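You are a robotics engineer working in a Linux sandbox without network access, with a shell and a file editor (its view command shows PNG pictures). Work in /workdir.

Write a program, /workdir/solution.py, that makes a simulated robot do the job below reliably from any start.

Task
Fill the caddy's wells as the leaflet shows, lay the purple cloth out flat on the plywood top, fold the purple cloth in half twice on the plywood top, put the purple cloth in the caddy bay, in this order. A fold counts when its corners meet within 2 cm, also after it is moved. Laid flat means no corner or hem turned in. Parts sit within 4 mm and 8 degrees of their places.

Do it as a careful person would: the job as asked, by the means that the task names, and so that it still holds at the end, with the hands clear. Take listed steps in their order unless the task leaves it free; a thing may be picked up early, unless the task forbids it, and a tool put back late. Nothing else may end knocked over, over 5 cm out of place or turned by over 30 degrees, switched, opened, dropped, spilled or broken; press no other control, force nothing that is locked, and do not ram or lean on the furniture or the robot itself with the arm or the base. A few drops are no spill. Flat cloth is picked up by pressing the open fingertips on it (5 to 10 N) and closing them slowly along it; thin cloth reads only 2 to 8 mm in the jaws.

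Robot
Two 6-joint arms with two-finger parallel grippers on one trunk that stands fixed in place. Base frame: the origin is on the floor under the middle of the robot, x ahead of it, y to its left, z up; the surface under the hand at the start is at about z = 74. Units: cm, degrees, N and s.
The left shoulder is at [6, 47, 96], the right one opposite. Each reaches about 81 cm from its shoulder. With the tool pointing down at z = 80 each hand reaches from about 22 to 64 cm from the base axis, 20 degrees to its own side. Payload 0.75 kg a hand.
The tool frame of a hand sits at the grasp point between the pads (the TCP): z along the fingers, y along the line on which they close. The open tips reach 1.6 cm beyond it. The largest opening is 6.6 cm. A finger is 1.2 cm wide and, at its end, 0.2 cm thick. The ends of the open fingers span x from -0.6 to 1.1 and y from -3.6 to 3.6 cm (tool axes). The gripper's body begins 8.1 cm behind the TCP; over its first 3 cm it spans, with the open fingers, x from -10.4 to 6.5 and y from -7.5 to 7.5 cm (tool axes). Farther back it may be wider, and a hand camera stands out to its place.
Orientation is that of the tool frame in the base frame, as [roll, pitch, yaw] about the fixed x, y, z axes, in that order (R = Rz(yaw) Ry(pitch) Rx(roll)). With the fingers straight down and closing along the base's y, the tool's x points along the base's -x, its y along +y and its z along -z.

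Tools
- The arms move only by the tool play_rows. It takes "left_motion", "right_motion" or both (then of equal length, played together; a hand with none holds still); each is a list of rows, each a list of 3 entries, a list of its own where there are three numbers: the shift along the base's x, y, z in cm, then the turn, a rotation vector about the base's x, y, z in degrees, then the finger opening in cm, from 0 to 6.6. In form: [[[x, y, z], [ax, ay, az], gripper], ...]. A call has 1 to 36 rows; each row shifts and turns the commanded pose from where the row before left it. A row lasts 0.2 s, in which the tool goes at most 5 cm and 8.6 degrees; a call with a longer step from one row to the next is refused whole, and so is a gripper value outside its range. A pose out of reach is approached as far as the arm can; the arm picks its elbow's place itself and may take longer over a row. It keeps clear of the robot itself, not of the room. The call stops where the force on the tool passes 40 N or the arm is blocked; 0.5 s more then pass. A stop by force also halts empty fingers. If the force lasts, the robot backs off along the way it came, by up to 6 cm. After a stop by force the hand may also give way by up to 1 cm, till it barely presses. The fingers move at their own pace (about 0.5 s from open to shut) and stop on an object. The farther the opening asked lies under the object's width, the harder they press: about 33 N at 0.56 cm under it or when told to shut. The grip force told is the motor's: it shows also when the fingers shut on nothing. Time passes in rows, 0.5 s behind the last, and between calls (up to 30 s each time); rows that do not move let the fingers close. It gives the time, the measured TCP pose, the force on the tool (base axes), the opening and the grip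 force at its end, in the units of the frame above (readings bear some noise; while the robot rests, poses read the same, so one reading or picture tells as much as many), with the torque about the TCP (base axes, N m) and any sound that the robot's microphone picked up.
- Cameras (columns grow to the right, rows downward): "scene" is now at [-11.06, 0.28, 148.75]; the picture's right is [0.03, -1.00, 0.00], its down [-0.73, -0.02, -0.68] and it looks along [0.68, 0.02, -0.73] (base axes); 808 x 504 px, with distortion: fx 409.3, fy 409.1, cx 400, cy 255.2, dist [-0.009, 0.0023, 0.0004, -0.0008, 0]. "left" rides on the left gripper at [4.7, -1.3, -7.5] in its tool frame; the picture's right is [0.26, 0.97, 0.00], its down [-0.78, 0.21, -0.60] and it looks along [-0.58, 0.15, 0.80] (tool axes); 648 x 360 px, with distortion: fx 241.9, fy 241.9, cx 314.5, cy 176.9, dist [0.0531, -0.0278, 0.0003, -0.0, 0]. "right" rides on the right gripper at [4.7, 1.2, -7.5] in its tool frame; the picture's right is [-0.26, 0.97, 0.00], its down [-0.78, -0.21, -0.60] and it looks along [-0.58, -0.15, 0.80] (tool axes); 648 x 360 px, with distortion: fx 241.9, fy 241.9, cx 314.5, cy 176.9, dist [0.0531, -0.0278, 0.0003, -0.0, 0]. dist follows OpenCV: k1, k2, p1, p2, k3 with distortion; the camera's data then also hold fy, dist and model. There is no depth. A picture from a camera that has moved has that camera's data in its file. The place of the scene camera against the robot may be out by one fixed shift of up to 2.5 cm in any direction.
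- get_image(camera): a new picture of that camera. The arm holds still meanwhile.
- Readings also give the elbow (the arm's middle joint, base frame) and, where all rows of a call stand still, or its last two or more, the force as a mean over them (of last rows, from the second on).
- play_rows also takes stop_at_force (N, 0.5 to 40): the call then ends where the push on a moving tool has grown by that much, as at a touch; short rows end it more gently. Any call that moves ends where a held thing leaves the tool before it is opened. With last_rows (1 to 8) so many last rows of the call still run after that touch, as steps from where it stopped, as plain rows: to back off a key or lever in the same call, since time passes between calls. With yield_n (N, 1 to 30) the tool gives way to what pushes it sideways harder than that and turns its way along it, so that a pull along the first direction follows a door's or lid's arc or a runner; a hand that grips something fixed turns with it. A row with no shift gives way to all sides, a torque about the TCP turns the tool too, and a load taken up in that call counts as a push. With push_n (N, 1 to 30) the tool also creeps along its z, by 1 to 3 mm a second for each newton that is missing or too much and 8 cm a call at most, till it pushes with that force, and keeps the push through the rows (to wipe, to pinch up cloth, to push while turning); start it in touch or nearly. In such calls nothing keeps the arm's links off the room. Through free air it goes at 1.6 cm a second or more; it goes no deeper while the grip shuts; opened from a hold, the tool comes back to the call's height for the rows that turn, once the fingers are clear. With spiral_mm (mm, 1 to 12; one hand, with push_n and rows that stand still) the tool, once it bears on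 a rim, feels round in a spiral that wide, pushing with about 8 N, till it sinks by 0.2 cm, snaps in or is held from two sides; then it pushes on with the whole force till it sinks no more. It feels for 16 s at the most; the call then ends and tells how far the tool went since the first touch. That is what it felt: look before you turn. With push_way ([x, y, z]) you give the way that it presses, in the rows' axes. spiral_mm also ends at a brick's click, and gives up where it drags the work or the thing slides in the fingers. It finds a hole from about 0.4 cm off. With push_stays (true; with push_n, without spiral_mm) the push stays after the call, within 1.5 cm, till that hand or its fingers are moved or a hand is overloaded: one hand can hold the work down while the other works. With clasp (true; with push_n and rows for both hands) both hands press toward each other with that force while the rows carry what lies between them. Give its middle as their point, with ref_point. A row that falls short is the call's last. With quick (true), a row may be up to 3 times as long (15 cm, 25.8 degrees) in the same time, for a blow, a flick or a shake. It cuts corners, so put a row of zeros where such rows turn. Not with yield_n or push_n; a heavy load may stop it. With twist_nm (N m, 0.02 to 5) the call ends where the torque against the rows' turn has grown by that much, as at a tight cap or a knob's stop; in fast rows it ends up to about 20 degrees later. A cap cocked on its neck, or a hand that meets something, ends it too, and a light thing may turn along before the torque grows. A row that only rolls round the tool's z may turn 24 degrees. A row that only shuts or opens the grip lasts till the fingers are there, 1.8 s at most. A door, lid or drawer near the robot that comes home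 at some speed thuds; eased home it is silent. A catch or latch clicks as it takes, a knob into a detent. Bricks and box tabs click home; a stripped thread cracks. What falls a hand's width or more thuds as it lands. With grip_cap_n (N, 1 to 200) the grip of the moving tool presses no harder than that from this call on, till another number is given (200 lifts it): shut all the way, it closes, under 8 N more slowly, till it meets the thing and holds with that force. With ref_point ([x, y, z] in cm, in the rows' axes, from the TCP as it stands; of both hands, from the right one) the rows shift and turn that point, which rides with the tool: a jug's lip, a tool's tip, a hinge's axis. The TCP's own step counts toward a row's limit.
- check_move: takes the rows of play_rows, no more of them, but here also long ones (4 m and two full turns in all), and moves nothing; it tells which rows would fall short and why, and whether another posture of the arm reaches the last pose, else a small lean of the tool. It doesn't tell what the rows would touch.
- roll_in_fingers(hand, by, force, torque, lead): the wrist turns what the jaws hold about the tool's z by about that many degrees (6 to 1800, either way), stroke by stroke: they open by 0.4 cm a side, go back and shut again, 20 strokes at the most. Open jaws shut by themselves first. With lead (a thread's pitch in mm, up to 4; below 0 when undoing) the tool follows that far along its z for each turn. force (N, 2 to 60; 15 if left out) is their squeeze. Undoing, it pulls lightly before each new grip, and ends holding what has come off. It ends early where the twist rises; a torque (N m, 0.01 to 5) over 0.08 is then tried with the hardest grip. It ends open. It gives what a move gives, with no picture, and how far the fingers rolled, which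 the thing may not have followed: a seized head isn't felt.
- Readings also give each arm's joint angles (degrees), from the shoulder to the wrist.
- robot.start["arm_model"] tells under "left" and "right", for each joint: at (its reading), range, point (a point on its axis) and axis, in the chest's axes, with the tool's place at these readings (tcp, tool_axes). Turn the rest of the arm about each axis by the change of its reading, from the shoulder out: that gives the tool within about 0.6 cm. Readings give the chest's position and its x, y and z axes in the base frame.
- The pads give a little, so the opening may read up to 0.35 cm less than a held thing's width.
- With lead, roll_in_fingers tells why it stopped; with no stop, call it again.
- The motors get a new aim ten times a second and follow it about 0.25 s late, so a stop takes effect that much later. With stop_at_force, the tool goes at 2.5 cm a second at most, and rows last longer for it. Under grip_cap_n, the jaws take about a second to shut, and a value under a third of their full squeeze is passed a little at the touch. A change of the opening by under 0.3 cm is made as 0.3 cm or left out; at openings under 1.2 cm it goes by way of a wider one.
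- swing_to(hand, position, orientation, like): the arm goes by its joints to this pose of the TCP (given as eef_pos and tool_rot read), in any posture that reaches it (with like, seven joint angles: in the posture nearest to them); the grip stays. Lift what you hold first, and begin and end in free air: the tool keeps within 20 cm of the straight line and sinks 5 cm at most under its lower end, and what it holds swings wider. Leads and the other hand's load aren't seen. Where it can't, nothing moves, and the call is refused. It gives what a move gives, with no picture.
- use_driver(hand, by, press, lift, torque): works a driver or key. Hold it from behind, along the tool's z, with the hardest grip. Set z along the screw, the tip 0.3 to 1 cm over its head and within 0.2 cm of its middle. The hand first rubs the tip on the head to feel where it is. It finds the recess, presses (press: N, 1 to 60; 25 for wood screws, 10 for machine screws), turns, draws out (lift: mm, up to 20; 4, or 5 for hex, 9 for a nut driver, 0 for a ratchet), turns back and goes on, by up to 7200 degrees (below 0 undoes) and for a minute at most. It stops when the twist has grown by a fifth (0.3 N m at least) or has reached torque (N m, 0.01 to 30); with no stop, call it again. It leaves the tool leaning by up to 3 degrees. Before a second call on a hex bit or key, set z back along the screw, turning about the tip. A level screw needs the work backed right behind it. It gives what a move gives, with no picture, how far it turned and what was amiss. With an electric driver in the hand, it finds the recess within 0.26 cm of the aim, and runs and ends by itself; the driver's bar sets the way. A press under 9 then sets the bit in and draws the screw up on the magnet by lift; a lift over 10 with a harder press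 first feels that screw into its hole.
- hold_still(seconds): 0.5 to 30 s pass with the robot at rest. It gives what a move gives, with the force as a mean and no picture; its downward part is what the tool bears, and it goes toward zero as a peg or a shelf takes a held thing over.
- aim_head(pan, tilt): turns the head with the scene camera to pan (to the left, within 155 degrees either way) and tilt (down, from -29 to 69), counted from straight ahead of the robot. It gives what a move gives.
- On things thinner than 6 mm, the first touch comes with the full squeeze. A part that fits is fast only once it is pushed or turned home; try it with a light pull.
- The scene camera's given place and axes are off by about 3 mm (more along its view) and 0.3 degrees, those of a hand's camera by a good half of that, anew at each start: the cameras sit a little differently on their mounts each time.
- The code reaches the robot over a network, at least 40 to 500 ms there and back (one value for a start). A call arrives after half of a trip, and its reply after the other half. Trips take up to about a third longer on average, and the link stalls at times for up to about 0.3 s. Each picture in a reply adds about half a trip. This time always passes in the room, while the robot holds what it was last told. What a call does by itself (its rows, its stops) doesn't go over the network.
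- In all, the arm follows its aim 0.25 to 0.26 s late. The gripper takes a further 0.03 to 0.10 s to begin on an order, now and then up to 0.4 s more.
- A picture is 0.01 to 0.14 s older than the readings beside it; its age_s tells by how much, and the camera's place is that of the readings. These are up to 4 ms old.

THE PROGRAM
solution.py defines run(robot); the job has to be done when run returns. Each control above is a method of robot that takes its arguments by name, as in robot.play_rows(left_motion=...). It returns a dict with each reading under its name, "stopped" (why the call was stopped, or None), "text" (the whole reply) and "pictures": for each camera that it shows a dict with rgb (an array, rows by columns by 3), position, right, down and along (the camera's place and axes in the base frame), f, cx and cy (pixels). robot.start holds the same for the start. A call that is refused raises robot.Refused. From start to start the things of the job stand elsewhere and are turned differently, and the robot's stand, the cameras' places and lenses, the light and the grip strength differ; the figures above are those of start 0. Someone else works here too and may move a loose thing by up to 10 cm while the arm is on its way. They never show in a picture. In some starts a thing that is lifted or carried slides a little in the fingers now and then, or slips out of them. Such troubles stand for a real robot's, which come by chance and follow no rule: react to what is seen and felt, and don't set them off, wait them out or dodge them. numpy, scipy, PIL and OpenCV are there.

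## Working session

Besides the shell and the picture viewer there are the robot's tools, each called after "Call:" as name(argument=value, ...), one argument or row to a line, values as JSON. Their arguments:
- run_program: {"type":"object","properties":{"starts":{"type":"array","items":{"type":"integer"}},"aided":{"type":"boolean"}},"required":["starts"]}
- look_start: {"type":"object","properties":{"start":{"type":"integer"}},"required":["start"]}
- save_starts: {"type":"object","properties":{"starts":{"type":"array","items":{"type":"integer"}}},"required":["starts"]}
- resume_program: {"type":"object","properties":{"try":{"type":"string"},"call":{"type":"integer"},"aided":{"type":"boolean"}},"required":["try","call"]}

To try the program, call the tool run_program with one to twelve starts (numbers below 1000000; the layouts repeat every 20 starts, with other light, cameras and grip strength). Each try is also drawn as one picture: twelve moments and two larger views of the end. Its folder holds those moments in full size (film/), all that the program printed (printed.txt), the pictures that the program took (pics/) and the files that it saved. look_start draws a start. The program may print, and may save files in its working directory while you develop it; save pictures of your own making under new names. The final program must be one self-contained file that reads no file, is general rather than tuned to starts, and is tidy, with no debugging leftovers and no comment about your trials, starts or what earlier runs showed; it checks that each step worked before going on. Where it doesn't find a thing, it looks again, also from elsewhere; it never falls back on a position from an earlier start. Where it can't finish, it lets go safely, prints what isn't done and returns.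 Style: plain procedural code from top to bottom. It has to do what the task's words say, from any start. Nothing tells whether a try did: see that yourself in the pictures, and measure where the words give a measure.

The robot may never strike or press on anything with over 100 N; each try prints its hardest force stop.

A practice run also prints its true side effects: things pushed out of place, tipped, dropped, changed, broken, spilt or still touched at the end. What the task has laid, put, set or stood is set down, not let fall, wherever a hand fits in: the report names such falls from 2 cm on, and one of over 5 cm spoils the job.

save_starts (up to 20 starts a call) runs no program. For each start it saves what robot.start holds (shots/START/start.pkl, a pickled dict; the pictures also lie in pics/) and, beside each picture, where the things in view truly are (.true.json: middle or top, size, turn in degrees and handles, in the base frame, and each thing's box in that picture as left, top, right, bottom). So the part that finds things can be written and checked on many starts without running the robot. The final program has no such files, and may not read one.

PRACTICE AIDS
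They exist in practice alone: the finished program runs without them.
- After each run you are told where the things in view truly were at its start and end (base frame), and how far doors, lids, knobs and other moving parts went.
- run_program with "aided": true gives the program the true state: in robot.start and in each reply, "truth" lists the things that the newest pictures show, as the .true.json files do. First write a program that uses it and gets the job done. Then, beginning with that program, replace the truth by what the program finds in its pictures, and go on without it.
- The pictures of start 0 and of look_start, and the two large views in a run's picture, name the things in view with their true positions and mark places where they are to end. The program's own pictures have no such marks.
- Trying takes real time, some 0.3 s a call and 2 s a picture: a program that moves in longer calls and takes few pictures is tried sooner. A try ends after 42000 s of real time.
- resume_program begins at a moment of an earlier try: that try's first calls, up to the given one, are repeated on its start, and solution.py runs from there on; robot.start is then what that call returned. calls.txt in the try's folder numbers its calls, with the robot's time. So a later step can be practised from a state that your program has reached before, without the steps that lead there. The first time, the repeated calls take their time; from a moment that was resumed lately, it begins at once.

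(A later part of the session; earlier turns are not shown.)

Call:
run_program(
  starts=[240,241,242,243,244,245,246,247,248,249,250,251],
  aided=true,
)

```text
start 240: the program ran to its end; ended at 920 s after 463 calls; force stops 0; side effects: none; picture: runs/070_start240/film.png
truly, at the start (base frame, cm): wax tin middle [55.3, -43.1, 76.4], turned 98.0 degrees; pocket lube can middle [37.5, -25.8, 79.6], turned -174.0 degrees; tyre sealant bottle middle [45.8, -27.6, 78.6], turned 15.0 degrees; chrome polish bottle middle [60.4, -29.5, 78.9], turned -147.0 degrees; visor spray bottle middle [39.7, -39.2, 79.0], turned 44.0 degrees; touch-up paint bottle middle [24.1, -35.3, 77.4], turned 37.0 degrees; spare bulb case middle [54.1, -33.9, 76.9], turned -157.0 degrees; purple cloth middle [45.9, 27.6, 75.6], its own corners [[41.9, 27.5, 74.1], [43.1, 16.3, 74.1], [39.7, 25.5, 74.1], [56.3, 39.9, 74.6]], 29% lying open; plywood top top [56.0, 0.0, 74.0], turned -90.0 degrees; caddy bay top [34.6, -10.0, 74.4], turned -90.0 degrees; care kit caddy middle [41.0, -10.0, 75.5], turned -90.0 degrees
truly, at the end (base frame, cm): wax tin middle [53.8, -3.7, 76.8], turned 143.0 degrees; pocket lube can middle [54.3, -10.7, 80.0], turned -177.0 degrees; tyre sealant bottle middle [54.1, -17.2, 79.0], turned 89.0 degrees; chrome polish bottle middle [47.7, -3.1, 79.3], turned -90.0 degrees; visor spray bottle middle [47.9, -9.1, 79.4], turned -30.0 degrees; touch-up paint bottle middle [47.9, -13.9, 77.8], turned 96.0 degrees; spare bulb case middle [47.9, -18.2, 77.3], turned -90.0 degrees; purple cloth middle [34.5, -9.9, 74.8], its own corners [[28.1, -3.3, 75.6], [27.6, -2.8, 74.5], [27.7, -2.8, 74.9], [27.6, -2.8, 75.1]], 27% lying open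; plywood top top [56.0, 0.0, 74.0], turned -90.0 degrees; caddy bay top [34.6, -10.0, 74.4], turned -90.0 degrees
Done.

start 241: the program ran to its end; ended at 1188 s after 558 calls; force stops 0; side effects: none; picture: runs/070_start241/film.png
truly, at the start (base frame, cm): wax tin middle [49.6, -29.5, 76.4], turned -86.0 degrees; pocket lube can middle [69.6, -33.7, 79.6], turned -148.0 degrees; tyre sealant bottle middle [36.4, -26.4, 78.6], turned -109.0 degrees; chrome polish bottle middle [53.6, -41.4, 78.9], turned -84.0 degrees; visor spray bottle middle [41.5, -46.8, 79.0], turned -127.0 degrees; touch-up paint bottle middle [40.9, -34.1, 77.4], turned -115.0 degrees; spare bulb case middle [65.3, -26.2, 76.9], turned -170.0 degrees; purple cloth middle [45.6, 29.3, 76.3], its own corners [[40.9, 27.5, 74.1], [48.2, 20.4, 74.1], [40.1, 25.0, 78.2], [50.5, 41.7, 74.3]], 21% lying open; plywood top top [66.0, 0.0, 74.0], turned -90.0 degrees; caddy bay top [44.6, -10.0, 74.4], turned -90.0 degrees; care kit caddy middle [51.0, -10.0, 75.5], turned -90.0 degrees
truly, at the end (base frame, cm): wax tin middle [64.1, -3.5, 76.8], turned -1.0 degrees; pocket lube can middle [64.5, -10.8, 80.0], turned -133.0 degrees; tyre sealant bottle middle [64.5, -17.2, 79.0], turned -90.0 degrees; chrome polish bottle middle [57.9, -3.2, 79.3], turned -90.0 degrees; visor spray bottle middle [58.1, -9.2, 79.4], turned -19.0 degrees; touch-up paint bottle middle [58.2, -13.7, 77.8], turned -67.0 degrees; spare bulb case middle [58.2, -18.1, 77.3], turned -89.0 degrees; purple cloth middle [45.0, -9.9, 74.8], its own corners [[38.9, -2.4, 75.3], [38.0, -2.7, 75.5], [38.1, -3.3, 75.7], [38.8, -2.4, 74.5]], 27% lying open; plywood top top [66.0, 0.0, 74.0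], turned -90.0 degrees; caddy bay top [44.9, -10.0, 74.4], turned -90.0 degrees
Done.

start 242: the program ran to its end; ended at 1342 s after 640 calls; force stops 0; side effects: none; picture: runs/070_start242/film.png
truly, at the start (base frame, cm): wax tin middle [60.1, -22.1, 76.4], turned 41.0 degrees; pocket lube can middle [63.3, -10.5, 79.6], turned -146.0 degrees; tyre sealant bottle middle [37.9, -22.1, 78.6], turned 34.0 degrees; chrome polish bottle middle [51.4, -28.2, 78.9], turned 168.0 degrees; visor spray bottle middle [44.4, -35.3, 79.0], turned 24.0 degrees; touch-up paint bottle middle [33.4, -30.0, 77.4], turned -111.0 degrees; spare bulb case middle [28.4, -26.4, 76.9], turned 8.0 degrees; purple cloth middle [45.5, 37.0, 76.0], its own corners [[40.5, 36.5, 74.1], [46.9, 29.7, 74.1], [47.5, 31.3, 77.4], [48.8, 49.8, 74.1]], 23% lying open; plywood top top [56.0, 10.0, 74.0], turned -90.0 degrees; caddy bay top [34.6, 0.0, 74.4], turned -90.0 degrees; care kit caddy middle [41.0, 0.0, 75.5], turned -90.0 degrees
truly, at the end (base frame, cm): wax tin middle [53.8, 6.6, 76.8], turned 116.0 degrees; pocket lube can middle [54.3, -0.6, 80.0], turned -131.0 degrees; tyre sealant bottle middle [54.2, -7.1, 79.0], turned 0.0 degrees; chrome polish bottle middle [47.6, 7.0, 79.3], turned 89.0 degrees; visor spray bottle middle [47.8, 1.0, 79.4], turned 23.0 degrees; touch-up paint bottle middle [47.8, -3.6, 77.8], turned -81.0 degrees; spare bulb case middle [47.8, -7.9, 77.3], turned -89.0 degrees; purple cloth middle [34.6, 0.4, 74.8], its own corners [[28.1, 7.1, 75.5], [28.1, 7.8, 74.5], [27.9, 7.8, 74.6], [27.9, 7.8, 74.8]], 26% lying open; plywood top top [56.0, 10.0, 74.0], turned -90.0 degrees; caddy bay top [34.7, 0.2, 74.4],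 turned -90.0 degrees
Done.

start 243: the program ran to its end; ended at 1816 s after 844 calls; force stops 0; side effects: none; picture: runs/070_start243/film.png
truly, at the start (base frame, cm): wax tin middle [57.4, -27.3, 76.4], turned 2.0 degrees; pocket lube can middle [41.8, -40.7, 79.6], turned 141.0 degrees; tyre sealant bottle middle [28.7, -23.2, 78.6], turned -77.0 degrees; chrome polish bottle middle [49.5, -27.8, 78.9], turned -168.0 degrees; visor spray bottle middle [26.0, -30.8, 79.0], turned -125.0 degrees; touch-up paint bottle middle [44.4, -20.7, 77.4], turned -94.0 degrees; spare bulb case middle [27.0, -37.5, 76.9], turned 156.0 degrees; purple cloth middle [39.1, 26.7, 76.2], its own corners [[34.0, 25.8, 74.1], [38.4, 16.9, 74.1], [33.3, 25.3, 77.5], [47.1, 34.4, 74.1]], 20% lying open; plywood top top [51.0, 5.0, 74.0], turned -90.0 degrees; caddy bay top [29.6, -5.0, 74.4], turned -90.0 degrees; care kit caddy middle [36.0, -5.0, 75.5], turned -90.0 degrees; leaflet middle [70.7, 2.0, 87.3], turned -83.0 degrees
truly, at the end (base frame, cm): wax tin middle [48.7, 1.4, 76.8], turned -74.0 degrees; pocket lube can middle [49.2, -5.7, 80.0], turned 167.0 degrees; tyre sealant bottle middle [49.1, -12.4, 79.0], turned 0.0 degrees; chrome polish bottle middle [42.4, 1.6, 79.3], turned -90.0 degrees; visor spray bottle middle [42.7, -4.1, 79.4], turned 149.0 degrees; touch-up paint bottle middle [42.6, -8.9, 77.8], turned -49.0 degrees; spare bulb case middle [42.8, -13.1, 77.3], turned 90.0 degrees; purple cloth middle [47.5, 44.3, 74.2], its own corners [[68.3, 45.0, 74.1], [46.8, 64.2, 74.1], [26.9, 44.1, 74.1], [47.9, 24.1, 75.2]], 99% lying open; plywood top top [51.0, 5.0, 74.0], turned -90.0 degrees; caddy bay top [29.5, -5.0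, 74.4], turned -90.0 degrees
Not done: the cloth is not laid flat, folded and put in the bay

start 244: the program ran to its end; ended at 1482 s after 641 calls; force stops 0; side effects: none; picture: runs/070_start244/film.png
truly, at the start (base frame, cm): wax tin middle [48.7, -23.3, 76.4], turned -123.0 degrees; pocket lube can middle [60.2, -28.7, 79.6], turned -139.0 degrees; tyre sealant bottle middle [34.4, -43.0, 78.6], turned -73.0 degrees; chrome polish bottle middle [41.8, -32.4, 78.9], turned 102.0 degrees; visor spray bottle middle [36.8, -23.8, 79.0], turned 19.0 degrees; touch-up paint bottle middle [60.8, -21.6, 77.4], turned 4.0 degrees; spare bulb case middle [42.4, -41.9, 76.9], turned 158.0 degrees; purple cloth middle [45.1, 33.6, 75.9], its own corners [[40.6, 33.2, 74.1], [46.2, 25.1, 74.1], [39.3, 28.9, 77.4], [52.1, 44.9, 74.1]], 22% lying open; plywood top top [61.0, 5.0, 74.0], turned -90.0 degrees; caddy bay top [39.6, -5.0, 74.4], turned -90.0 degrees; care kit caddy middle [46.0, -5.0, 75.5], turned -90.0 degrees
truly, at the end (base frame, cm): wax tin middle [58.8, 1.5, 76.8], turned -4.0 degrees; pocket lube can middle [59.3, -5.7, 80.0], turned -124.0 degrees; tyre sealant bottle middle [59.1, -12.2, 79.0], turned -90.0 degrees; chrome polish bottle middle [52.7, 1.8, 79.3], turned 90.0 degrees; visor spray bottle middle [52.8, -4.3, 79.4], turned 4.0 degrees; touch-up paint bottle middle [52.8, -8.8, 77.8], turned 33.0 degrees; spare bulb case middle [52.9, -13.0, 77.3], turned 90.0 degrees; purple cloth middle [39.3, -4.9, 74.8], its own corners [[32.6, 1.6, 76.0], [32.6, 2.4, 75.2], [32.6, 2.7, 75.0], [32.8, 2.6, 74.5]], 27% lying open; plywood top top [61.0, 5.0, 74.0], turned -90.0 degrees; caddy bay top [39.6,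 -4.9, 74.4], turned -90.0 degrees
Done.

start 245: the program ran to its end; ended at 675 s after 335 calls; force stops 0; side effects: none; picture: runs/070_start245/film.png
truly, at the start (base frame, cm): wax tin middle [28.1, -33.2, 76.4], turned -1.0 degrees; pocket lube can middle [34.9, -23.2, 79.6], turned -101.0 degrees; tyre sealant bottle middle [59.2, -11.7, 78.6], turned -112.0 degrees; chrome polish bottle middle [25.5, -23.9, 78.9], turned 4.0 degrees; visor spray bottle middle [49.7, -35.4, 79.0], turned -97.0 degrees; touch-up paint bottle middle [43.9, -26.3, 77.4], turned -35.0 degrees; spare bulb case middle [29.7, -47.8, 76.9], turned -41.0 degrees; purple cloth middle [37.9, 32.3, 75.9], its own corners [[33.6, 32.7, 74.1], [38.8, 24.6, 74.1], [31.8, 29.0, 77.5], [44.4, 43.9, 74.1]], 21% lying open; plywood top top [51.0, 5.0, 74.0], turned -90.0 degrees; caddy bay top [29.6, -5.0, 74.4], turned -90.0 degrees; care kit caddy middle [36.0, -5.0, 75.5], turned -90.0 degrees; leaflet middle [74.4, -12.7, 87.3], turned -92.0 degrees
truly, at the end (base frame, cm): wax tin middle [53.2, -20.2, 76.8], turned 79.0 degrees; pocket lube can middle [49.2, -5.6, 80.0], turned -104.0 degrees; tyre sealant bottle middle [49.3, -12.1, 79.0], turned -91.0 degrees; chrome polish bottle middle [42.6, 2.0, 79.3], turned -91.0 degrees; visor spray bottle middle [42.7, -4.0, 79.4], turned -164.0 degrees; touch-up paint bottle middle [42.8, -8.7, 77.8], turned 65.0 degrees; spare bulb case middle [42.7, -13.0, 77.3], turned -89.0 degrees; purple cloth middle [37.9, 32.3, 75.9], its own corners [[33.6, 32.7, 74.1], [38.8, 24.6, 74.1], [31.8, 29.0, 77.5], [44.4, 43.9, 74.1]], 21% lying open; plywood top top [51.0, 5.0, 74.0], turned -90.0 degrees; caddy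 bay top [29.6, -4.9, 74.4], turned -90.0 degrees
Not done: the cloth is untouched, and these parts are not in their wells: tin

start 246: the program ran to its end; ended at 1145 s after 477 calls; force stops 0; side effects: none; picture: runs/070_start246/film.png
truly, at the start (base frame, cm): wax tin middle [41.9, -43.8, 76.4], turned 94.0 degrees; pocket lube can middle [32.0, -47.8, 79.6], turned 12.0 degrees; tyre sealant bottle middle [34.4, -38.2, 78.6], turned -178.0 degrees; chrome polish bottle middle [50.7, -43.6, 78.9], turned 71.0 degrees; visor spray bottle middle [65.9, -35.0, 79.0], turned 144.0 degrees; touch-up paint bottle middle [44.1, -53.9, 77.4], turned 45.0 degrees; spare bulb case middle [50.7, -36.0, 76.9], turned 78.0 degrees; purple cloth middle [42.4, 11.0, 76.1], its own corners [[38.2, 8.9, 74.1], [45.3, 1.6, 74.1], [37.3, 6.4, 77.3], [50.3, 18.9, 74.1]], 21% lying open; plywood top top [61.0, -10.0, 74.0], turned -90.0 degrees; caddy bay top [39.6, -20.0, 74.4], turned -90.0 degrees; care kit caddy middle [46.0, -20.0, 75.5], turned -90.0 degrees
truly, at the end (base frame, cm): wax tin middle [58.7, -13.6, 76.8], turned 64.0 degrees; pocket lube can middle [59.2, -20.9, 80.0], turned 75.0 degrees; tyre sealant bottle middle [59.2, -27.2, 79.0], turned -92.0 degrees; chrome polish bottle middle [52.5, -13.2, 79.3], turned 91.0 degrees; visor spray bottle middle [52.7, -19.2, 79.4], turned -171.0 degrees; touch-up paint bottle middle [52.9, -23.8, 77.8], turned 136.0 degrees; spare bulb case middle [52.7, -28.0, 77.3], turned 91.0 degrees; purple cloth middle [39.8, -19.2, 74.8], its own corners [[33.2, -12.4, 75.3], [32.9, -12.3, 75.0], [32.6, -12.5, 74.8], [32.7, -12.2, 74.5]], 26% lying open; plywood top top [61.0, -10.0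, 74.0], turned -90.0 degrees; caddy bay top [39.6, -20.0, 74.4], turned -90.0 degrees
Done.

start 247: the program ran to its end; ended at 1006 s after 514 calls; force stops 0; side effects: none; picture: runs/070_start247/film.png
truly, at the start (base frame, cm): wax tin middle [64.3, -21.5, 76.4], turned -116.0 degrees; pocket lube can middle [44.5, -26.3, 79.6], turned 109.0 degrees; tyre sealant bottle middle [23.4, -43.3, 78.6], turned 64.0 degrees; chrome polish bottle middle [44.2, -39.4, 78.9], turned -116.0 degrees; visor spray bottle middle [35.0, -20.8, 79.0], turned -67.0 degrees; touch-up paint bottle middle [36.5, -29.7, 77.4], turned 4.0 degrees; spare bulb case middle [22.9, -28.9, 76.9], turned -113.0 degrees; purple cloth middle [36.8, 22.0, 76.5], its own corners [[32.2, 20.3, 74.1], [37.4, 11.9, 74.1], [31.1, 18.4, 77.7], [40.7, 33.4, 74.1]], 20% lying open; plywood top top [51.0, 5.0, 74.0], turned -90.0 degrees; caddy bay top [29.6, -5.0, 74.4], turned -90.0 degrees; care kit caddy middle [36.0, -5.0, 75.5], turned -90.0 degrees; leaflet middle [68.5, 5.8, 87.3], turned -94.0 degrees
truly, at the end (base frame, cm): wax tin middle [48.9, 1.4, 76.8], turned -87.0 degrees; pocket lube can middle [49.3, -5.7, 80.0], turned 122.0 degrees; tyre sealant bottle middle [49.2, -12.2, 79.0], turned -2.0 degrees; chrome polish bottle middle [42.7, 1.8, 79.3], turned -90.0 degrees; visor spray bottle middle [42.9, -4.1, 79.4], turned -165.0 degrees; touch-up paint bottle middle [42.8, -8.7, 77.8], turned 48.0 degrees; spare bulb case middle [42.9, -13.1, 77.3], turned 90.0 degrees; purple cloth middle [29.6, -5.0, 74.8], its own corners [[23.6, 3.0, 74.5], [23.3, 3.1, 74.9], [22.8, 2.4, 74.9], [23.0, 1.5, 75.2]], 27% lying open; plywood top top [51.0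, 5.0, 74.0], turned -90.0 degrees; caddy bay top [29.6, -5.0, 74.4], turned -90.0 degrees
Done.

start 248: the program ran to its end; ended at 1286 s after 613 calls; force stops 0; side effects: none; picture: runs/070_start248/film.png
truly, at the start (base frame, cm): wax tin middle [39.9, -30.1, 76.4], turned -152.0 degrees; pocket lube can middle [73.6, -28.4, 79.6], turned -55.0 degrees; tyre sealant bottle middle [58.9, -24.6, 78.6], turned -64.0 degrees; chrome polish bottle middle [48.8, -26.7, 78.9], turned 54.0 degrees; visor spray bottle middle [40.3, -21.2, 79.0], turned -109.0 degrees; touch-up paint bottle middle [72.2, -20.5, 77.4], turned 179.0 degrees; spare bulb case middle [48.1, -43.5, 76.9], turned 43.0 degrees; purple cloth middle [52.5, 27.5, 76.3], its own corners [[48.2, 27.2, 74.1], [55.1, 20.8, 74.1], [49.6, 23.5, 80.8], [50.2, 41.1, 74.1]], 21% lying open; plywood top top [61.0, 5.0, 74.0], turned -90.0 degrees; caddy bay top [39.6, -5.0, 74.4], turned -90.0 degrees; care kit caddy middle [46.0, -5.0, 75.5], turned -90.0 degrees
truly, at the end (base frame, cm): wax tin middle [58.7, 1.4, 76.8], turned 148.0 degrees; pocket lube can middle [59.2, -5.8, 80.0], turned -40.0 degrees; tyre sealant bottle middle [59.1, -12.3, 79.0], turned 0.0 degrees; chrome polish bottle middle [52.7, 1.9, 79.3], turned 89.0 degrees; visor spray bottle middle [52.7, -4.2, 79.4], turned -94.0 degrees; touch-up paint bottle middle [52.7, -8.8, 77.8], turned -136.0 degrees; spare bulb case middle [52.8, -13.1, 77.3], turned 90.0 degrees; purple cloth middle [39.4, -5.1, 74.8], its own corners [[32.8, 2.2, 75.1], [32.7, 2.1, 75.1], [32.7, 1.3, 75.5], [33.2, 2.3, 74.5]], 27% lying open; plywood top top [61.0, 5.0, 74.0], turned -90.0 degrees; caddy bay top [39.6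, -5.0, 74.4], turned -90.0 degrees
Done.

start 249: the program ran to its end; ended at 1071 s after 501 calls; force stops 0; side effects: none; picture: runs/070_start249/film.png
truly, at the start (base frame, cm): wax tin middle [53.9, -26.1, 76.4], turned -19.0 degrees; pocket lube can middle [64.7, -21.3, 79.6], turned 82.0 degrees; tyre sealant bottle middle [43.3, -37.4, 78.6], turned -103.0 degrees; chrome polish bottle middle [33.3, -38.2, 78.9], turned 72.0 degrees; visor spray bottle middle [58.5, -33.6, 79.0], turned -166.0 degrees; touch-up paint bottle middle [44.7, -22.2, 77.4], turned 95.0 degrees; spare bulb case middle [33.8, -28.1, 76.9], turned -171.0 degrees; purple cloth middle [46.6, 23.2, 75.9], its own corners [[42.4, 23.7, 74.1], [46.7, 16.7, 74.1], [42.5, 20.7, 74.8], [56.2, 34.4, 75.0]], 21% lying open; plywood top top [61.0, 5.0, 74.0], turned -90.0 degrees; caddy bay top [39.6, -5.0, 74.4], turned -90.0 degrees; care kit caddy middle [46.0, -5.0, 75.5], turned -90.0 degrees
truly, at the end (base frame, cm): wax tin middle [58.8, 1.4, 76.8], turned -16.0 degrees; pocket lube can middle [59.1, -6.0, 80.0], turned 99.0 degrees; tyre sealant bottle middle [59.1, -12.3, 79.0], turned -90.0 degrees; chrome polish bottle middle [52.6, 1.7, 79.3], turned -90.0 degrees; visor spray bottle middle [52.8, -4.2, 79.4], turned -122.0 degrees; touch-up paint bottle middle [52.7, -8.9, 77.8], turned 124.0 degrees; spare bulb case middle [52.7, -13.2, 77.3], turned 90.0 degrees; purple cloth middle [39.4, -5.3, 74.8], its own corners [[32.7, 0.9, 75.8], [33.1, 2.6, 74.5], [33.0, 2.5, 74.9], [32.4, 1.6, 74.9]], 27% lying open; plywood top top [61.0, 5.0, 74.0], turned -90.0 degrees; caddy bay top [39.6, -5.0, 74.4], turned -90.0 degrees
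Done.

start 250: the program ran to its end; ended at 1747 s after 815 calls; force stops 0; side effects: none; picture: runs/070_start250/film.png
truly, at the start (base frame, cm): wax tin middle [40.5, -29.7, 76.4], turned -179.0 degrees; pocket lube can middle [53.0, -30.2, 79.6], turned -27.0 degrees; tyre sealant bottle middle [44.7, -42.1, 78.6], turned 19.0 degrees; chrome polish bottle middle [61.8, -24.2, 78.9], turned -173.0 degrees; visor spray bottle middle [68.2, -35.7, 79.0], turned 31.0 degrees; touch-up paint bottle middle [60.0, -36.5, 77.4], turned -35.0 degrees; spare bulb case middle [30.3, -37.4, 76.9], turned -26.0 degrees; purple cloth middle [47.3, 30.5, 75.6], its own corners [[41.7, 30.1, 74.1], [48.6, 22.5, 74.1], [53.1, 21.9, 74.1], [53.0, 43.5, 74.3]], 29% lying open; plywood top top [61.0, 0.0, 74.0], turned -90.0 degrees; caddy bay top [39.6, -10.0, 74.4], turned -90.0 degrees; care kit caddy middle [46.0, -10.0, 75.5], turned -90.0 degrees
truly, at the end (base frame, cm): wax tin middle [58.9, -3.7, 76.8], turned -119.0 degrees; pocket lube can middle [59.3, -10.9, 80.0], turned -11.0 degrees; tyre sealant bottle middle [59.2, -17.3, 79.0], turned 180.0 degrees; chrome polish bottle middle [52.6, -3.2, 79.3], turned 91.0 degrees; visor spray bottle middle [52.8, -9.0, 79.4], turned 76.0 degrees; touch-up paint bottle middle [52.8, -13.9, 77.8], turned 22.0 degrees; spare bulb case middle [52.7, -18.2, 77.3], turned -89.0 degrees; purple cloth middle [39.6, -10.1, 74.8], its own corners [[32.8, -2.6, 75.1], [33.1, -2.7, 74.5], [32.9, -3.8, 76.3], [32.8, -3.4, 75.3]], 27% lying open; plywood top top [61.0, 0.0, 74.0], turned -90.0 degrees; caddy bay top [39.6, -10.0, 74.4], turned -90.0 degrees
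Done.

start 251: the program ran to its end; ended at 916 s after 519 calls; force stops 1, the hardest at 40 N; side effects: none; picture: runs/070_start251/film.png
truly, at the start (base frame, cm): wax tin middle [44.6, -42.6, 76.4], turned 159.0 degrees; pocket lube can middle [58.5, -22.7, 79.6], turned 136.0 degrees; tyre sealant bottle middle [36.4, -25.2, 78.6], turned -156.0 degrees; chrome polish bottle middle [62.5, -32.9, 78.9], turned -101.0 degrees; visor spray bottle middle [46.1, -26.4, 79.0], turned 90.0 degrees; touch-up paint bottle middle [49.5, -20.0, 77.4], turned 116.0 degrees; spare bulb case middle [50.8, -32.9, 76.9], turned 134.0 degrees; purple cloth middle [46.6, 36.1, 76.4], its own corners [[42.0, 35.8, 74.1], [47.1, 29.5, 74.1], [40.1, 33.8, 74.1], [45.8, 48.7, 74.1]], 20% lying open; plywood top top [61.0, 5.0, 74.0], turned -90.0 degrees; caddy bay top [39.6, -5.0, 74.4], turned -90.0 degrees; care kit caddy middle [46.0, -5.0, 75.5], turned -90.0 degrees
truly, at the end (base frame, cm): wax tin middle [58.3, 1.2, 76.8], turned 104.0 degrees; pocket lube can middle [58.9, -6.0, 80.0], turned 135.0 degrees; tyre sealant bottle middle [58.8, -12.5, 79.0], turned -179.0 degrees; chrome polish bottle middle [52.3, 1.6, 79.3], turned -90.0 degrees; visor spray bottle middle [52.3, -4.5, 79.4], turned 116.0 degrees; touch-up paint bottle middle [52.5, -9.1, 77.8], turned 146.0 degrees; spare bulb case middle [52.4, -13.4, 77.3], turned 91.0 degrees; purple cloth middle [39.1, -5.4, 74.8], its own corners [[32.3, 1.2, 75.3], [32.1, 1.4, 74.6], [32.9, 2.1, 74.7], [33.1, 2.5, 74.5]], 26% lying open; plywood top top [61.0, 5.0, 74.0], turned -90.0 degrees; caddy bay top [39.2, -5.3, 74.4], turned -90.0 degrees
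Done.
```

```bash
cd /workdir && python3 t113.py 070; for s in 240 241 242 243 244 246 247 248 249 250 251; do echo == $s $(grep -E "\] (TUCK|blocked|NOTCH|FLAT|measures)" runs/070_start$s/log.txt | awk '{printf "%s:%s %s %s| ", $2,$4,$5,($4=="NOTCH"||$4=="measures")?$6:""}' | cut -c1-600); done
```

```text
240 R(-0.1  0.0) L( 0.8 -0.4) | x  0.0 -0.2 -0.8 y -0.0  0.6  0.2 z  0.2  0.3  1.0 1.5/0.8  | x -0.1  0.1 -0.4 y  0.0  0.0 -0.5 z  0.2  0.4  0.9 1.3/0.7 
241 R(-0.9  0.0) L( 0.5 -0.1) | x -0.1  0.8  0.4 y -0.1 -0.0 -0.3 z  0.4  0.8  1.0 1.4/0.8  | x -0.0  0.9  0.8 y  0.0 -0.3 -0.9 z  0.4  0.6  0.8 1.7/1.2 
242 R( 0.3  0.2) L( 0.6 -0.1) | x  0.2 -0.4 -0.8 y  0.1  1.4  1.2 z  0.0 -0.1  0.8 1.8/1.6  | x  0.1  0.1 -0.1 y  0.0  0.0 -0.7 z  0.0  0.2  1.0 1.2/0.7 
244 R( 0.3  0.0) L( 0.2 -0.2) | x  0.1  0.1 -0.1 y -0.0  0.1 -0.5 z  0.2  0.6  1.4 1.7/0.6  | x  0.1  0.1  0.1 y  0.1 -0.2 -1.0 z  0.2  0.5  1.2 1.8/1.1 
246 R( 0.2 -0.4) L( 0.3 -0.3) | x  0.1 -0.3 -0.8 y -0.1  0.9  1.2 z  0.2  0.2  0.3 1.7/1.7  | x  0.1 -0.2 -0.5 y -0.1  0.1 -0.0 z  0.1  0.3  0.6 1.0/0.6 
247 R(-0.2 -0.2) L( 0.9  0.0) | x -0.0  0.3 -0.4 y -0.0  0.4 -0.2 z  0.1  0.3  0.6 1.0/0.9  | x  0.2  0.7  0.5 y  0.0 -0.6 -1.5 z  0.2  0.2  0.5 1.8/1.6 
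248 R( 0.2 -0.3) L( 0.4 -0.2) | x  0.2  0.2 -0.2 y -0.1  0.4  0.0 z  0.2  0.4  0.9 1.1/0.6  | x  0.2  0.3  0.3 y -0.1 -0.2 -1.0 z  0.3  0.3  0.7 1.5/1.1 
249 R( 0.4 -0.1) L( 0.7  0.0) | x -0.1  0.3 -0.1 y -0.0 -1.8 -1.0 z  0.2  0.1  1.7 2.1/1.8* | x  0.0  0.6  0.3 y -0.1 -0.9 -1.6 z  0.2  0.2  1.1 2.2/1.7*
250 R( 0.6 -0.1) L( 0.0 -0.7) | x  0.1  0.0 -0.4 y  0.1 -0.8 -0.7 z  0.2  0.8  2.0 2.3/0.9* | x  0.1  0.1  0.0 y  0.0 -0.8 -1.2 z  0.3  0.5  1.5 2.1/1.2*
251 R( 0.1 -0.4) L( 0.3 -0.2) | x  0.0  0.6  0.5 y -0.2 -0.7 -0.6 z  0.2  0.0  0.8 1.4/1.1  | x  0.1  0.9  0.7 y -0.2 -0.9 -1.1 z  0.1  0.0  0.7 1.7/1.5 
10 fail 3D 2 2D 0 [1.57 0.93 1.69 1.16]
== 240 275:measures None | 696:FLAT (array([38.7915017 | 745:measures [15.24, 30.04]| 750:NOTCH -1 0.05| 754:NOTCH 1 0.06| 781:blocked 0.14 | 800:TUCK 0.029999999329447746 | 808:measures [15.44, 15.56]| 882:blocked -0.1 | 912:measures [15.44, 15.56]|
== 241 368:measures None | 948:FLAT (array([47.19525287, | 1008:measures [15.09, 30.15]| 1013:NOTCH -1 0.09| 1017:NOTCH 1 0.03| 1059:blocked 0.11 | 1080:TUCK 0.07000000029802322 | 1088:measures [15.73, 15.37]| 1150:blocked -0.16 | 1181:measures [15.73, 15.37]|
== 242 578:measures None | 1120:FLAT (array([36.05699846, | 1173:measures [15.03, 30.23]| 1178:NOTCH -1 0.03| 1182:NOTCH 1 0.04| 1209:blocked -0.05 | 1231:TUCK -0.019999999552965164 | 1241:measures [15.38, 15.47]| 1302:blocked -0.17 | 1335:measures [15.38, 15.47]|
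== 243 294:measures None | 1811:FLAT None |
== 244 362:measures None | 1244:FLAT (array([41.15939264, | 1301:measures [15.07, 30.3]| 1307:NOTCH -1 0.05| 1311:NOTCH 1 0.04| 1340:blocked -0.09 | 1361:TUCK 0.15000000596046448 | 1371:measures [15.37, 15.3]| 1436:blocked -0.39 | 1475:measures [15.37, 15.3]|
== 246 316:measures None | 842:FLAT (array([41.55445708, | 900:measures [15.17, 30.13]| 907:NOTCH -1 0.11| 910:NOTCH 1 0.02| 942:blocked 0.01 | 968:TUCK -0.0 | 978:measures [15.5, 15.3]| 1046:blocked -0.26 | 1137:measures [15.5, 15.3]|
== 247 312:measures None | 773:FLAT (array([34.12714434, | 822:measures [15.14, 30.24]| 826:NOTCH -1 0.03| 830:NOTCH 1 0.02| 856:blocked 0.09 | 879:TUCK 0.009999999776482582 | 887:measures [15.5, 15.36]| 944:blocked -0.15 | 1000:measures [15.5, 15.36]|
== 248 318:measures None | 1056:FLAT (array([39.01995436, | 1110:measures [14.59, 29.94]| 1116:NOTCH -1 0.17| 1119:NOTCH 1 0.05| 1146:blocked 0.32 | 1165:TUCK 0.05000000074505806 | 1172:measures [15.53, 15.47]| 1246:blocked -0.18 | 1280:measures [15.53, 15.47]|
== 249 307:measures None | 841:FLAT (array([39.95843936, | 893:measures [14.94, 30.34]| 898:NOTCH -1 0.1| 902:NOTCH 1 0.03| 929:blocked 0.42 | 951:TUCK 0.09000000357627869 | 959:measures [15.47, 15.14]| 1034:blocked -0.14 | 1064:measures [15.47, 15.14]|
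== 250 297:measures None | 702:FLAT (array([41.29423482, | 761:measures [15.38, 30.5]| 767:NOTCH -1 0.59| 770:NOTCH 1 0.04| 774:measures None | 1527:FLAT (array([40.49606304, | 1583:measures [14.93, 30.06]| 1588:NOTCH -1 0.09| 1592:NOTCH 1 0.11| 1619:blocked -0.16 | 1642:TUCK 0.10999999940395355 | 1651:measures [15.47, 15.29]| 1710:blocked -0.31 | 1740:measures [15.47, 15.29]|
== 251 390:measures None | 718:FLAT (array([40.69034867, | 771:measures [15.1, 30.5]| 776:NOTCH -1 0.04| 779:NOTCH 1 0.03| 804:blocked 0.02 | 820:TUCK 0.03999999910593033 | 826:measures [15.7, 15.05]| 880:blocked -0.17 | 910:measures [15.7, 15.05]|
```

```bash
cd /workdir && cut -c1-230 runs/070_start245/log.txt | grep -v "arrive\|withdrawn\|cross" | tail -90
```

```text
[290 552 557] fits tin [(66, 0.4, 0.0)]
[290 552 557] fits tin [(51, 0.38, 0.0)]
[290 552 558] fits tin [(65, 0.39, -0.0), (55, 0.34, 0.2), (60, 0.37, 0.49), (62, 0.39, 0.63), (46, 0.34, -0.24), (59, 0.45, -0.46)]
[290 552 558] fits tin [(52, 0.39, 0.0)]
[290 552 558] fits tin [(64, 0.39, 0.0)]
[290 552 558] recognised tin [(0.69, ([-0.25, 0.04, -0.42], 89, 0), 1.0), (0.65, ([0.09, -0.03, -0.41], 89, 0), 1.0), (np.float64(0.93), ([0.17, 0.3, -0.07], 89, 0), 0.0), (np.float64(0.93), ([0.17, -0.04, -0.08], 89, 0), 0.0)]
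[290 552 558] survey {'tin': ([0.17, 0.3, -0.07], 89, 0)}
[290 552 559] plan tin 49.17 (4.05, 53, 15, 0.0) None [31.86, -1.65, 74.4] least 3.06 39.73
[290 552 563] plan tin 49.1 (4.05, 53, 15, 0.0) None [31.86, -1.65, 74.4] least 2.94 39.73
[290 552 565] plan tin 49.2 (4.05, 53, 0, 0.0) None [31.86, -1.65, 74.4] least 3.09 39.73
[290 552 566] plan tin 49.29 (4.05, 53, 0, 0.0) None [31.86, -1.65, 74.4] least 3.18 39.73
[290 552 567] plan tin 49.17 (4.05, 53, 15, 0.0) None [31.86, -1.65, 74.4] least 2.98 39.73
[290 552 567] laying tin 0.28 [(53.7, (2.16, -90, 180, 0.0), array([28., -3., 77.]), -60), (53.6, (2.16, -90, 180, 0.0), array([29., -3., 77.]), -90), (53.7, (2.16, -90, 180, 0.0), array([32.,  1., 77.]), -90), (54.1, (2.16, -90, 
[292 569 579] fits tin [(66, 0.49, 0.0)]
[292 569 579] refine tin [53.13, -17.57, 76.81] -105.15 66 0.49 0.38 0.92
[294 572 581] fits tin [(50, 0.34, 0.0)]
[294 572 581] refine tin [52.75, -18.06, 76.84] -101.39 50 0.34 0.35 0.88
[300 581 590] track caddy [-0.1, 0.2, 0.0] -0.16 109 0.71
[300 581 590] search tin 1.0 False 1.0 [51.25, -20.0, 74.0]
[300 581 590] search tin 1.0 True 1.01 [48.43, -19.38, 76.8]
[304 590 597] fits tin [(49, 0.32, 1.0)]
[304 590 597] fits tin [(42, 0.28, 1.0)]
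[304 590 597] fits tin [(40, 0.26, 1.0)]
[304 590 597] fits tin [(37, 0.25, 1.0)]
[304 590 597] fits tin [(40, 0.26, 1.0)]
[304 590 597] fits tin [(33, 0.22, 1.0)]
[304 590 598] fits tin [(58, 0.44, 0.0), (51, 0.32, 0.28), (61, 0.37, 0.44), (54, 0.33, 0.69), (49, 0.37, -0.23), (51, 0.39, -0.48)]
[304 590 598] fits tin [(58, 0.35, 0.0)]
[304 590 598] fits tin [(57, 0.43, 0.0)]
[304 590 598] fits tin [(60, 0.36, -0.0), (58, 0.35, 0.23), (57, 0.35, 0.5), (60, 0.38, 0.65), (40, 0.31, -0.27), (62, 0.47, -0.47)]
[304 590 598] fits tin [(57, 0.43, 0.0)]
[304 590 598] fits tin [(53, 0.32, 0.0)]
[304 590 598] recognised tin [(0.69, ([-0.08, 0.0, -0.39], 89, 0), 1.0), (0.63, ([0.08, -0.05, -0.42], 89, 0), 1.0), (np.float64(0.93), ([0.22, 0.31, -0.03], 89, 0), 0.0), (np.float64(0.9), ([0.25, 0.57, -0.07], 89, 0), 0.0)]
[304 590 598] survey {'tin': ([0.22, 0.31, -0.03], 89, 0)}
[304 590 600] plan tin 49.17 (4.05, 53, 15, 0.0) None [31.86, -1.65, 74.4] least 3.06 39.73
[304 590 604] plan tin 49.1 (4.05, 53, 15, 0.0) None [31.86, -1.65, 74.4] least 2.94 39.73
[304 590 605] plan tin 49.2 (4.05, 53, 0, 0.0) None [31.86, -1.65, 74.4] least 3.09 39.73
[304 590 606] plan tin 49.29 (4.05, 53, 0, 0.0) None [31.86, -1.65, 74.4] least 3.18 39.73
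[304 590 608] plan tin 49.17 (4.05, 53, 15, 0.0) None [31.86, -1.65, 74.4] least 2.98 39.73
[304 590 608] laying tin 0.28 [(53.7, (2.16, -90, 180, 0.0), array([28., -3., 77.]), -60), (53.7, (2.16, -90, 180, 0.0), array([29., -3., 77.]), -90), (53.7, (2.16, -90, 180, 0.0), array([32.,  1., 77.]), -90), (54.1, (2.16, -90, 
[306 608 619] fits tin [(68, 0.5, 0.0)]
[306 608 619] refine tin [53.14, -17.54, 76.84] -105.26 68 0.5 0.36 0.9
[309 612 622] fits tin [(53, 0.36, 0.0)]
[309 612 622] refine tin [52.69, -18.09, 76.81] -100.78 53 0.36 0.35 0.87
[315 621 631] track caddy [-0.1, 0.21, 0.0] -0.17 109 0.71
[315 621 631] search tin 1.0 False 1.0 [51.25, -20.0, 74.0]
[315 621 631] search tin 1.0 True 1.01 [48.68, -19.38, 76.8]
[319 630 638] fits tin [(48, 0.31, 1.0)]
[319 630 638] fits tin [(46, 0.31, 1.0)]
[319 630 638] fits tin [(43, 0.28, 1.0)]
[319 630 638] fits tin [(47, 0.31, 1.0)]
[319 630 638] fits tin [(40, 0.26, 1.0)]
[319 630 638] fits tin [(34, 0.23, 1.0)]
[319 630 638] fits tin [(56, 0.42, 0.0), (48, 0.38, 0.26), (55, 0.34, 0.44), (57, 0.35, 0.69), (50, 0.38, -0.22), (50, 0.38, -0.48)]
[319 630 639] fits tin [(58, 0.35, 0.0)]
[319 630 639] fits tin [(56, 0.42, 0.0)]
[319 630 639] fits tin [(59, 0.36, -0.0), (60, 0.37, 0.2), (51, 0.31, 0.49), (58, 0.37, 0.65), (53, 0.32, -0.25), (62, 0.47, -0.47)]
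[319 630 639] fits tin [(55, 0.41, 0.0)]
[319 630 639] fits tin [(59, 0.36, -0.0)]
[319 630 639] recognised tin [(0.74, ([-0.26, 0.02, -0.45], 89, 0), 1.0), (0.63, ([0.1, -0.19, -0.41], 89, 0), 1.0), (np.float64(0.92), ([0.16, 0.29, -0.07], 89, 0), 0.0), (np.float64(0.92), ([0.16, -0.02, -0.05], 89, 0), -0.0)]
[319 630 639] survey {'tin': ([0.16, 0.29, -0.07], 89, 0)}
[319 630 641] plan tin 49.17 (4.05, 53, 15, 0.0) None [31.86, -1.65, 74.4] least 3.06 39.73
[319 630 644] plan tin 49.1 (4.05, 53, 15, 0.0) None [31.86, -1.65, 74.4] least 2.94 39.73
[319 630 646] plan tin 49.2 (4.05, 53, 0, 0.0) None [31.86, -1.65, 74.4] least 3.09 39.73
[319 630 647] plan tin 49.29 (4.05, 53, 0, 0.0) None [31.86, -1.65, 74.4] least 3.18 39.73
[319 630 649] plan tin 49.17 (4.05, 53, 15, 0.0) None [31.86, -1.65, 74.4] least 2.98 39.73
[319 630 649] laying tin 0.28 [(53.7, (2.16, -90, 180, 0.0), array([28., -3., 77.]), -60), (53.7, (2.16, -90, 180, 0.0), array([29., -3., 77.]), -90), (53.7, (2.16, -90, 180, 0.0), array([32.,  1., 77.]), -90), (54.1, (2.16, -90, 
[321 648 660] fits tin [(69, 0.51, 0.0)]
[321 648 660] refine tin [53.12, -17.58, 76.86] -104.92 69 0.51 0.37 0.91
[323 650 662] fits tin [(53, 0.34, 0.0)]
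[323 650 662] refine tin [52.7, -18.1, 76.85] -100.73 53 0.34 0.34 0.86
[329 660 670] track caddy [-0.1, 0.2, 0.0] -0.17 108 0.7
[329 660 671] search tin 1.0 False 1.01 [51.25, -20.0, 74.0]
[329 660 671] search tin 1.0 True 1.02 [48.43, -19.38, 76.8]
[333 668 678] fits tin [(46, 0.3, 1.0)]
[333 668 678] fits tin [(39, 0.26, 1.0)]
[333 668 678] fits tin [(47, 0.31, 1.0)]
[333 668 678] fits tin [(42, 0.28, 1.0)]
[333 668 678] fits tin [(47, 0.31, 1.0)]
[333 668 678] fits tin [(38, 0.25, 1.0)]
[333 668 679] fits tin [(58, 0.44, 0.0), (47, 0.37, 0.23), (51, 0.31, 0.44), (59, 0.36, 0.69), (49, 0.37, -0.23), (48, 0.36, -0.48)]
[333 668 679] fits tin [(65, 0.39, -0.0)]
[333 668 679] fits tin [(57, 0.43, -0.0)]
[333 668 679] fits tin [(65, 0.39, -0.0), (55, 0.34, 0.24), (57, 0.35, 0.49), (60, 0.38, 0.64), (45, 0.36, -0.28), (58, 0.44, -0.45)]
[333 668 679] fits tin [(57, 0.43, 0.0)]
[333 668 679] fits tin [(63, 0.38, 0.0)]
[333 668 679] recognised tin [(0.72, ([-0.27, 0.06, -0.45], 89, 0), 1.0), (0.71, ([0.12, 0.3, -0.4], 89, 0), 1.0), (np.float64(0.97), ([0.16, 0.31, -0.05], 89, 0), -0.0), (np.float64(0.96), ([0.16, -0.06, -0.07], 89, 0), 0.0)]
[333 668 679] survey {'tin': ([0.16, 0.31, -0.05], 89, 0)}
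[335 675 683] END the cloth is untouched, and these parts are not in their wells: tin
[335 675 683] GAPS end [9.6, 19.8, 15.6, 8.9, 5.3, 20.1] [[32.4, 32.6, 74.1], [37.6, 24.5, 74.1], [30.6, 28.9, 77.5], [43.2, 43.8, 74.1]] top 78.9
```

View /workdir/runs/070_start245/film.png

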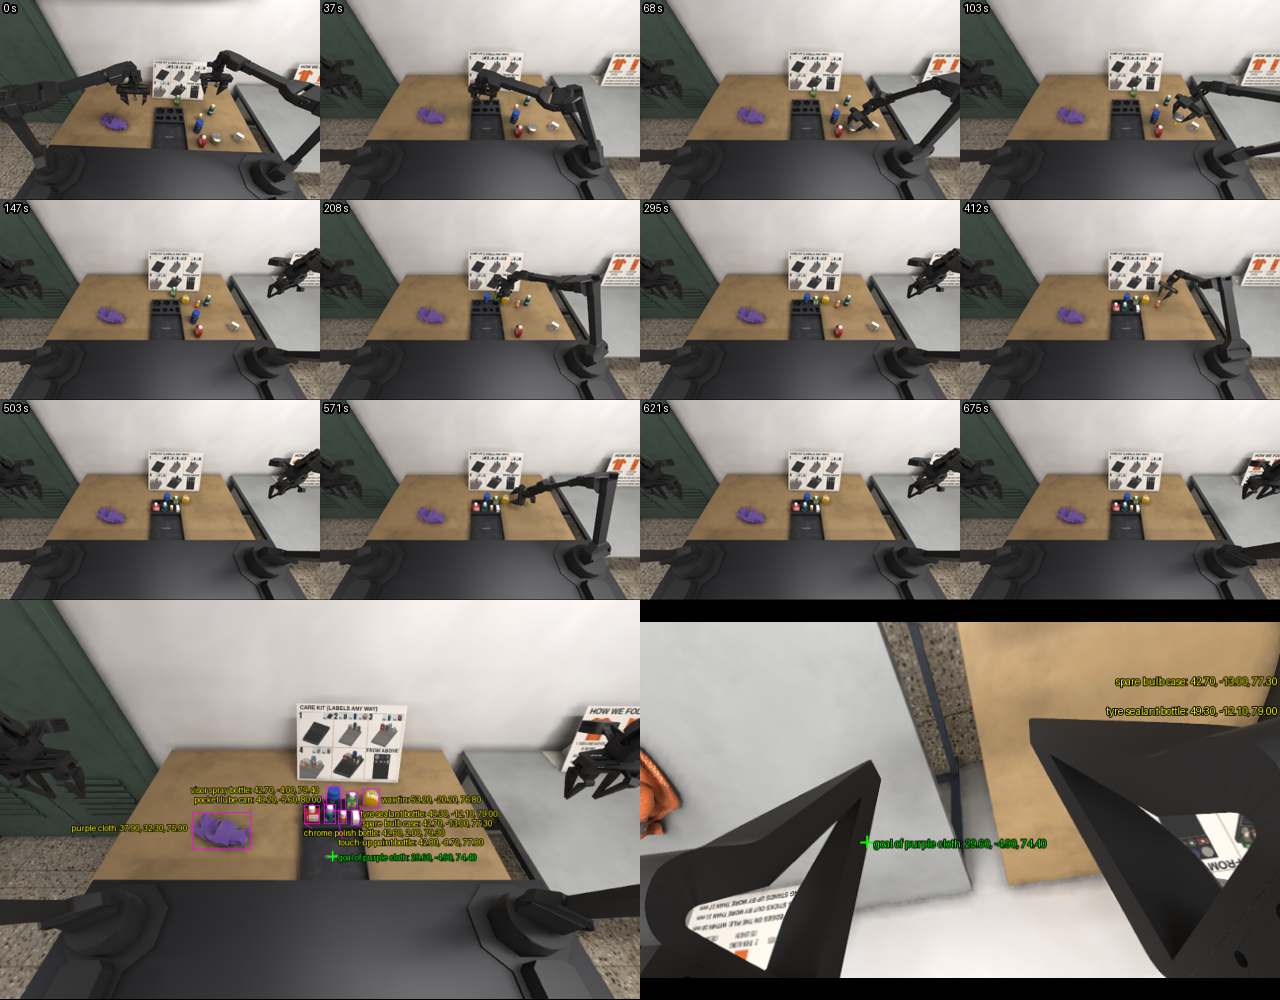

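```bash
cd /workdir && cut -c1-260 runs/070_start245/log.txt | grep -v "arrive\|withdrawn\|cross\|fits " | head -60
```

```text
[0 0 0] LAYOUT 5
[3 4 3] caddy [34.78, -5.06, 74.0] -0.27 348 0.89
[5 10 8] sighting 294 0.94 shift [-1.03, -0.55, 0.05] misses [0.1]
[7 13 11] sighting 225 0.88 shift [0.12, -0.14, -0.14] misses [0.9, 1.2]
[9 15 14] sighting 335 0.96 shift [0.07, 0.06, 0.22] misses [1.1, 2.4, 2.0]
[11 18 16] sighting 342 0.93 shift [-0.06, 0.02, -0.11] misses [1.0, 2.4, 2.1, 1.1]
[13 20 19] sighting 314 0.96 shift [-0.0, -0.01, -0.03] misses [1.0, 2.6, 2.0, 1.3, 1.1]
[15 23 21] sighting 277 1.0 shift [-0.05, 0.06, -0.06] misses [1.0, 2.5, 2.0, 1.3, 1.3, 1.3]
[18 34 30] sighting 307 1.0 shift [-0.73, -0.77, 0.55] misses [0.1]
[20 37 33] sighting 268 0.95 shift [0.17, -0.06, 0.16] misses [0.7, 0.6]
[22 40 36] sighting 323 0.98 shift [-0.17, 0.14, 0.33] misses [1.2, 0.7, 0.9]
[24 44 39] sighting 340 0.99 shift [0.19, -0.05, 0.19] misses [2.7, 1.2, 1.0, 1.4]
[26 46 41] sighting 247 0.98 shift [0.23, 0.02, 0.01] misses [3.6, 1.5, 1.1, 1.7, 2.5]
[32 57 49] track caddy [-0.0, 0.0, 0.0] -0.26 346 0.89
[32 57 49] search blue 1.0 False 1.17 [34.33, -23.67, 74.0]
[32 57 49] search blue 1.0 True 1.03 [41.52, -27.63, 76.24]
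[32 57 49] search red 1.0 False 1.07 [24.25, -24.0, 74.0]
[32 57 50] search red 1.0 True 0.88 [27.07, -25.43, 76.5]
[32 57 50] search teal 1.0 False 1.09 [48.5, -35.5, 74.0]
[32 57 50] search teal 1.0 True 0.9 [46.92, -34.75, 75.69]
[32 57 50] search green 1.0 False 0.84 [57.62, -11.81, 74.0]
[32 57 50] search green 1.0 True 0.84 [55.66, -11.21, 75.9]
[32 57 50] search orange 1.0 False 0.9 [43.25, -26.5, 74.0]
[32 57 50] search orange 1.0 True 0.86 [41.56, -25.47, 75.24]
[32 57 50] search orange 0.36000001430511475 False 0.44 [21.5, -22.5, 74.0]
[32 57 50] search orange 0.36000001430511475 True 0.42 [24.78, -23.12, 75.24]
[32 57 50] search tin 1.0 False 0.89 [26.5, -33.5, 74.0]
[32 57 50] search tin 1.0 True 0.92 [24.42, -34.7, 76.8]
[32 57 50] search white 1.0 False 1.19 [28.5, -48.0, 74.0]
[32 57 50] search white 1.0 True 1.1 [27.58, -51.13, 76.1]
[32 57 50] survey {'blue': ([0.65, -0.4, 0.0], 0, 0), 'red': ([-0.03, -0.04, 0.0], 0, 11), 'teal': ([0.02, -0.04, 0.0], 0, 0), 'green': ([-0.36, -0.05, 0.0], 0, 7), 'orange': ([0.57, -0.14, 0.0], 0, 0), 'tin': ([-0.38, -0.24, 0.0], 0, 0), 'white': ([0.02, -0.1
[32 57 51] plan tin 3.52 (4.25, 24, 120, 0.0) 285 None least 0.03 2.23
[34 63 54] refine tin [26.95, -33.4, 74.14] 0.0 118 0.81 0.09 0.87
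[34 63 55] refine red [24.37, -24.05, 74.25] 93.17 120 0.95 0.56 0.91
[36 65 56] refine tin [26.96, -33.42, 74.17] 0.0 111 0.77 0.12 0.84
[36 65 56] approached tin ([0.09, -0.17, 0.17], 0, 0)
[37 67 57] at grasp [-0.12, -0.05, -0.32] [2.5, -0.8, 5.3]
[38 68 58] closed 5.53 5.62
[39 71 61] STOPPED ['right'] stopped in row 7 (right hand): the held thing left the tool; the commanded pose is now the [(array([ 26.9, -33.2,  92.7]), array([-0.6,  0.4,  1.3]))]
[46 82 70] track caddy [-0.0, -0.0, 0.0] -0.27 347 0.89
[46 82 70] search blue 1.0 False 1.17 [34.33, -23.67, 74.0]
[46 82 70] search blue 1.0 True 1.02 [41.52, -27.63, 76.24]
[46 82 70] search red 1.0 False 1.07 [24.5, -24.0, 74.0]
[46 82 71] search red 1.0 True 0.95 [24.23, -23.12, 76.5]
[46 82 71] search teal 1.0 False 1.09 [48.5, -35.5, 74.0]
[46 82 71] search teal 1.0 True 0.9 [46.92, -34.75, 75.69]
[46 82 71] search green 1.0 False 0.84 [57.62, -11.81, 74.0]
[46 82 71] search green 1.0 True 0.84 [55.66, -11.21, 75.9]
[46 82 71] search orange 1.0 False 0.9 [43.0, -26.5, 74.0]
[46 82 71] search orange 1.0 True 0.87 [41.31, -25.3, 75.24]
[46 82 71] search orange 0.3499999940395355 False 0.5 [21.5, -22.75, 74.0]
[46 82 71] search orange 0.3499999940395355 True 0.49 [21.6, -22.72, 75.24]
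[46 82 71] search tin 1.0 False 0.84 [25.5, -32.25, 74.0]
[46 82 71] search tin 1.0 True 0.88 [23.17, -33.45, 76.8]
[46 82 71] search white 1.0 False 1.19 [28.25, -48.0, 74.0]
[46 82 71] search white 1.0 True 1.09 [27.58, -51.13, 76.1]
[50 90 79] recognised tin [(1.71, ([0.14, -0.05, 0.18], 0, 0), 1.0), (1.71, ([0.06, -0.12, 0.23], 0, 0), 1.0), (np.float64(0.62), ([-0.01, -0.09, 0.42], 0, 0), -0.0), (0.68, ([0.17, 0.2, 1.08], 0, 0), -0.43)]
[50 90 79] survey {'blue': ([0.65, -0.4, 0.0], 0, 0), 'red': ([0.22, -0.04, 0.0], 0, 11), 'teal': ([0.02, -0.04, 0.0], 0, 0), 'green': ([-0.36, -0.05, 0.0], 0, 7), 'orange': ([0.32, -0.14, 0.0], 0, 0), 'tin': ([0.14, -0.05, 0.18], 0, 0), 'white': ([-0.23, -0.1
[50 90 81] plan tin 3.51 (4.25, 24, 120, 0.0) 285 None least 0.15 2.23
[52 94 84] refine tin [25.99, -32.1, 74.16] -0.0 121 0.81 0.11 0.87
```

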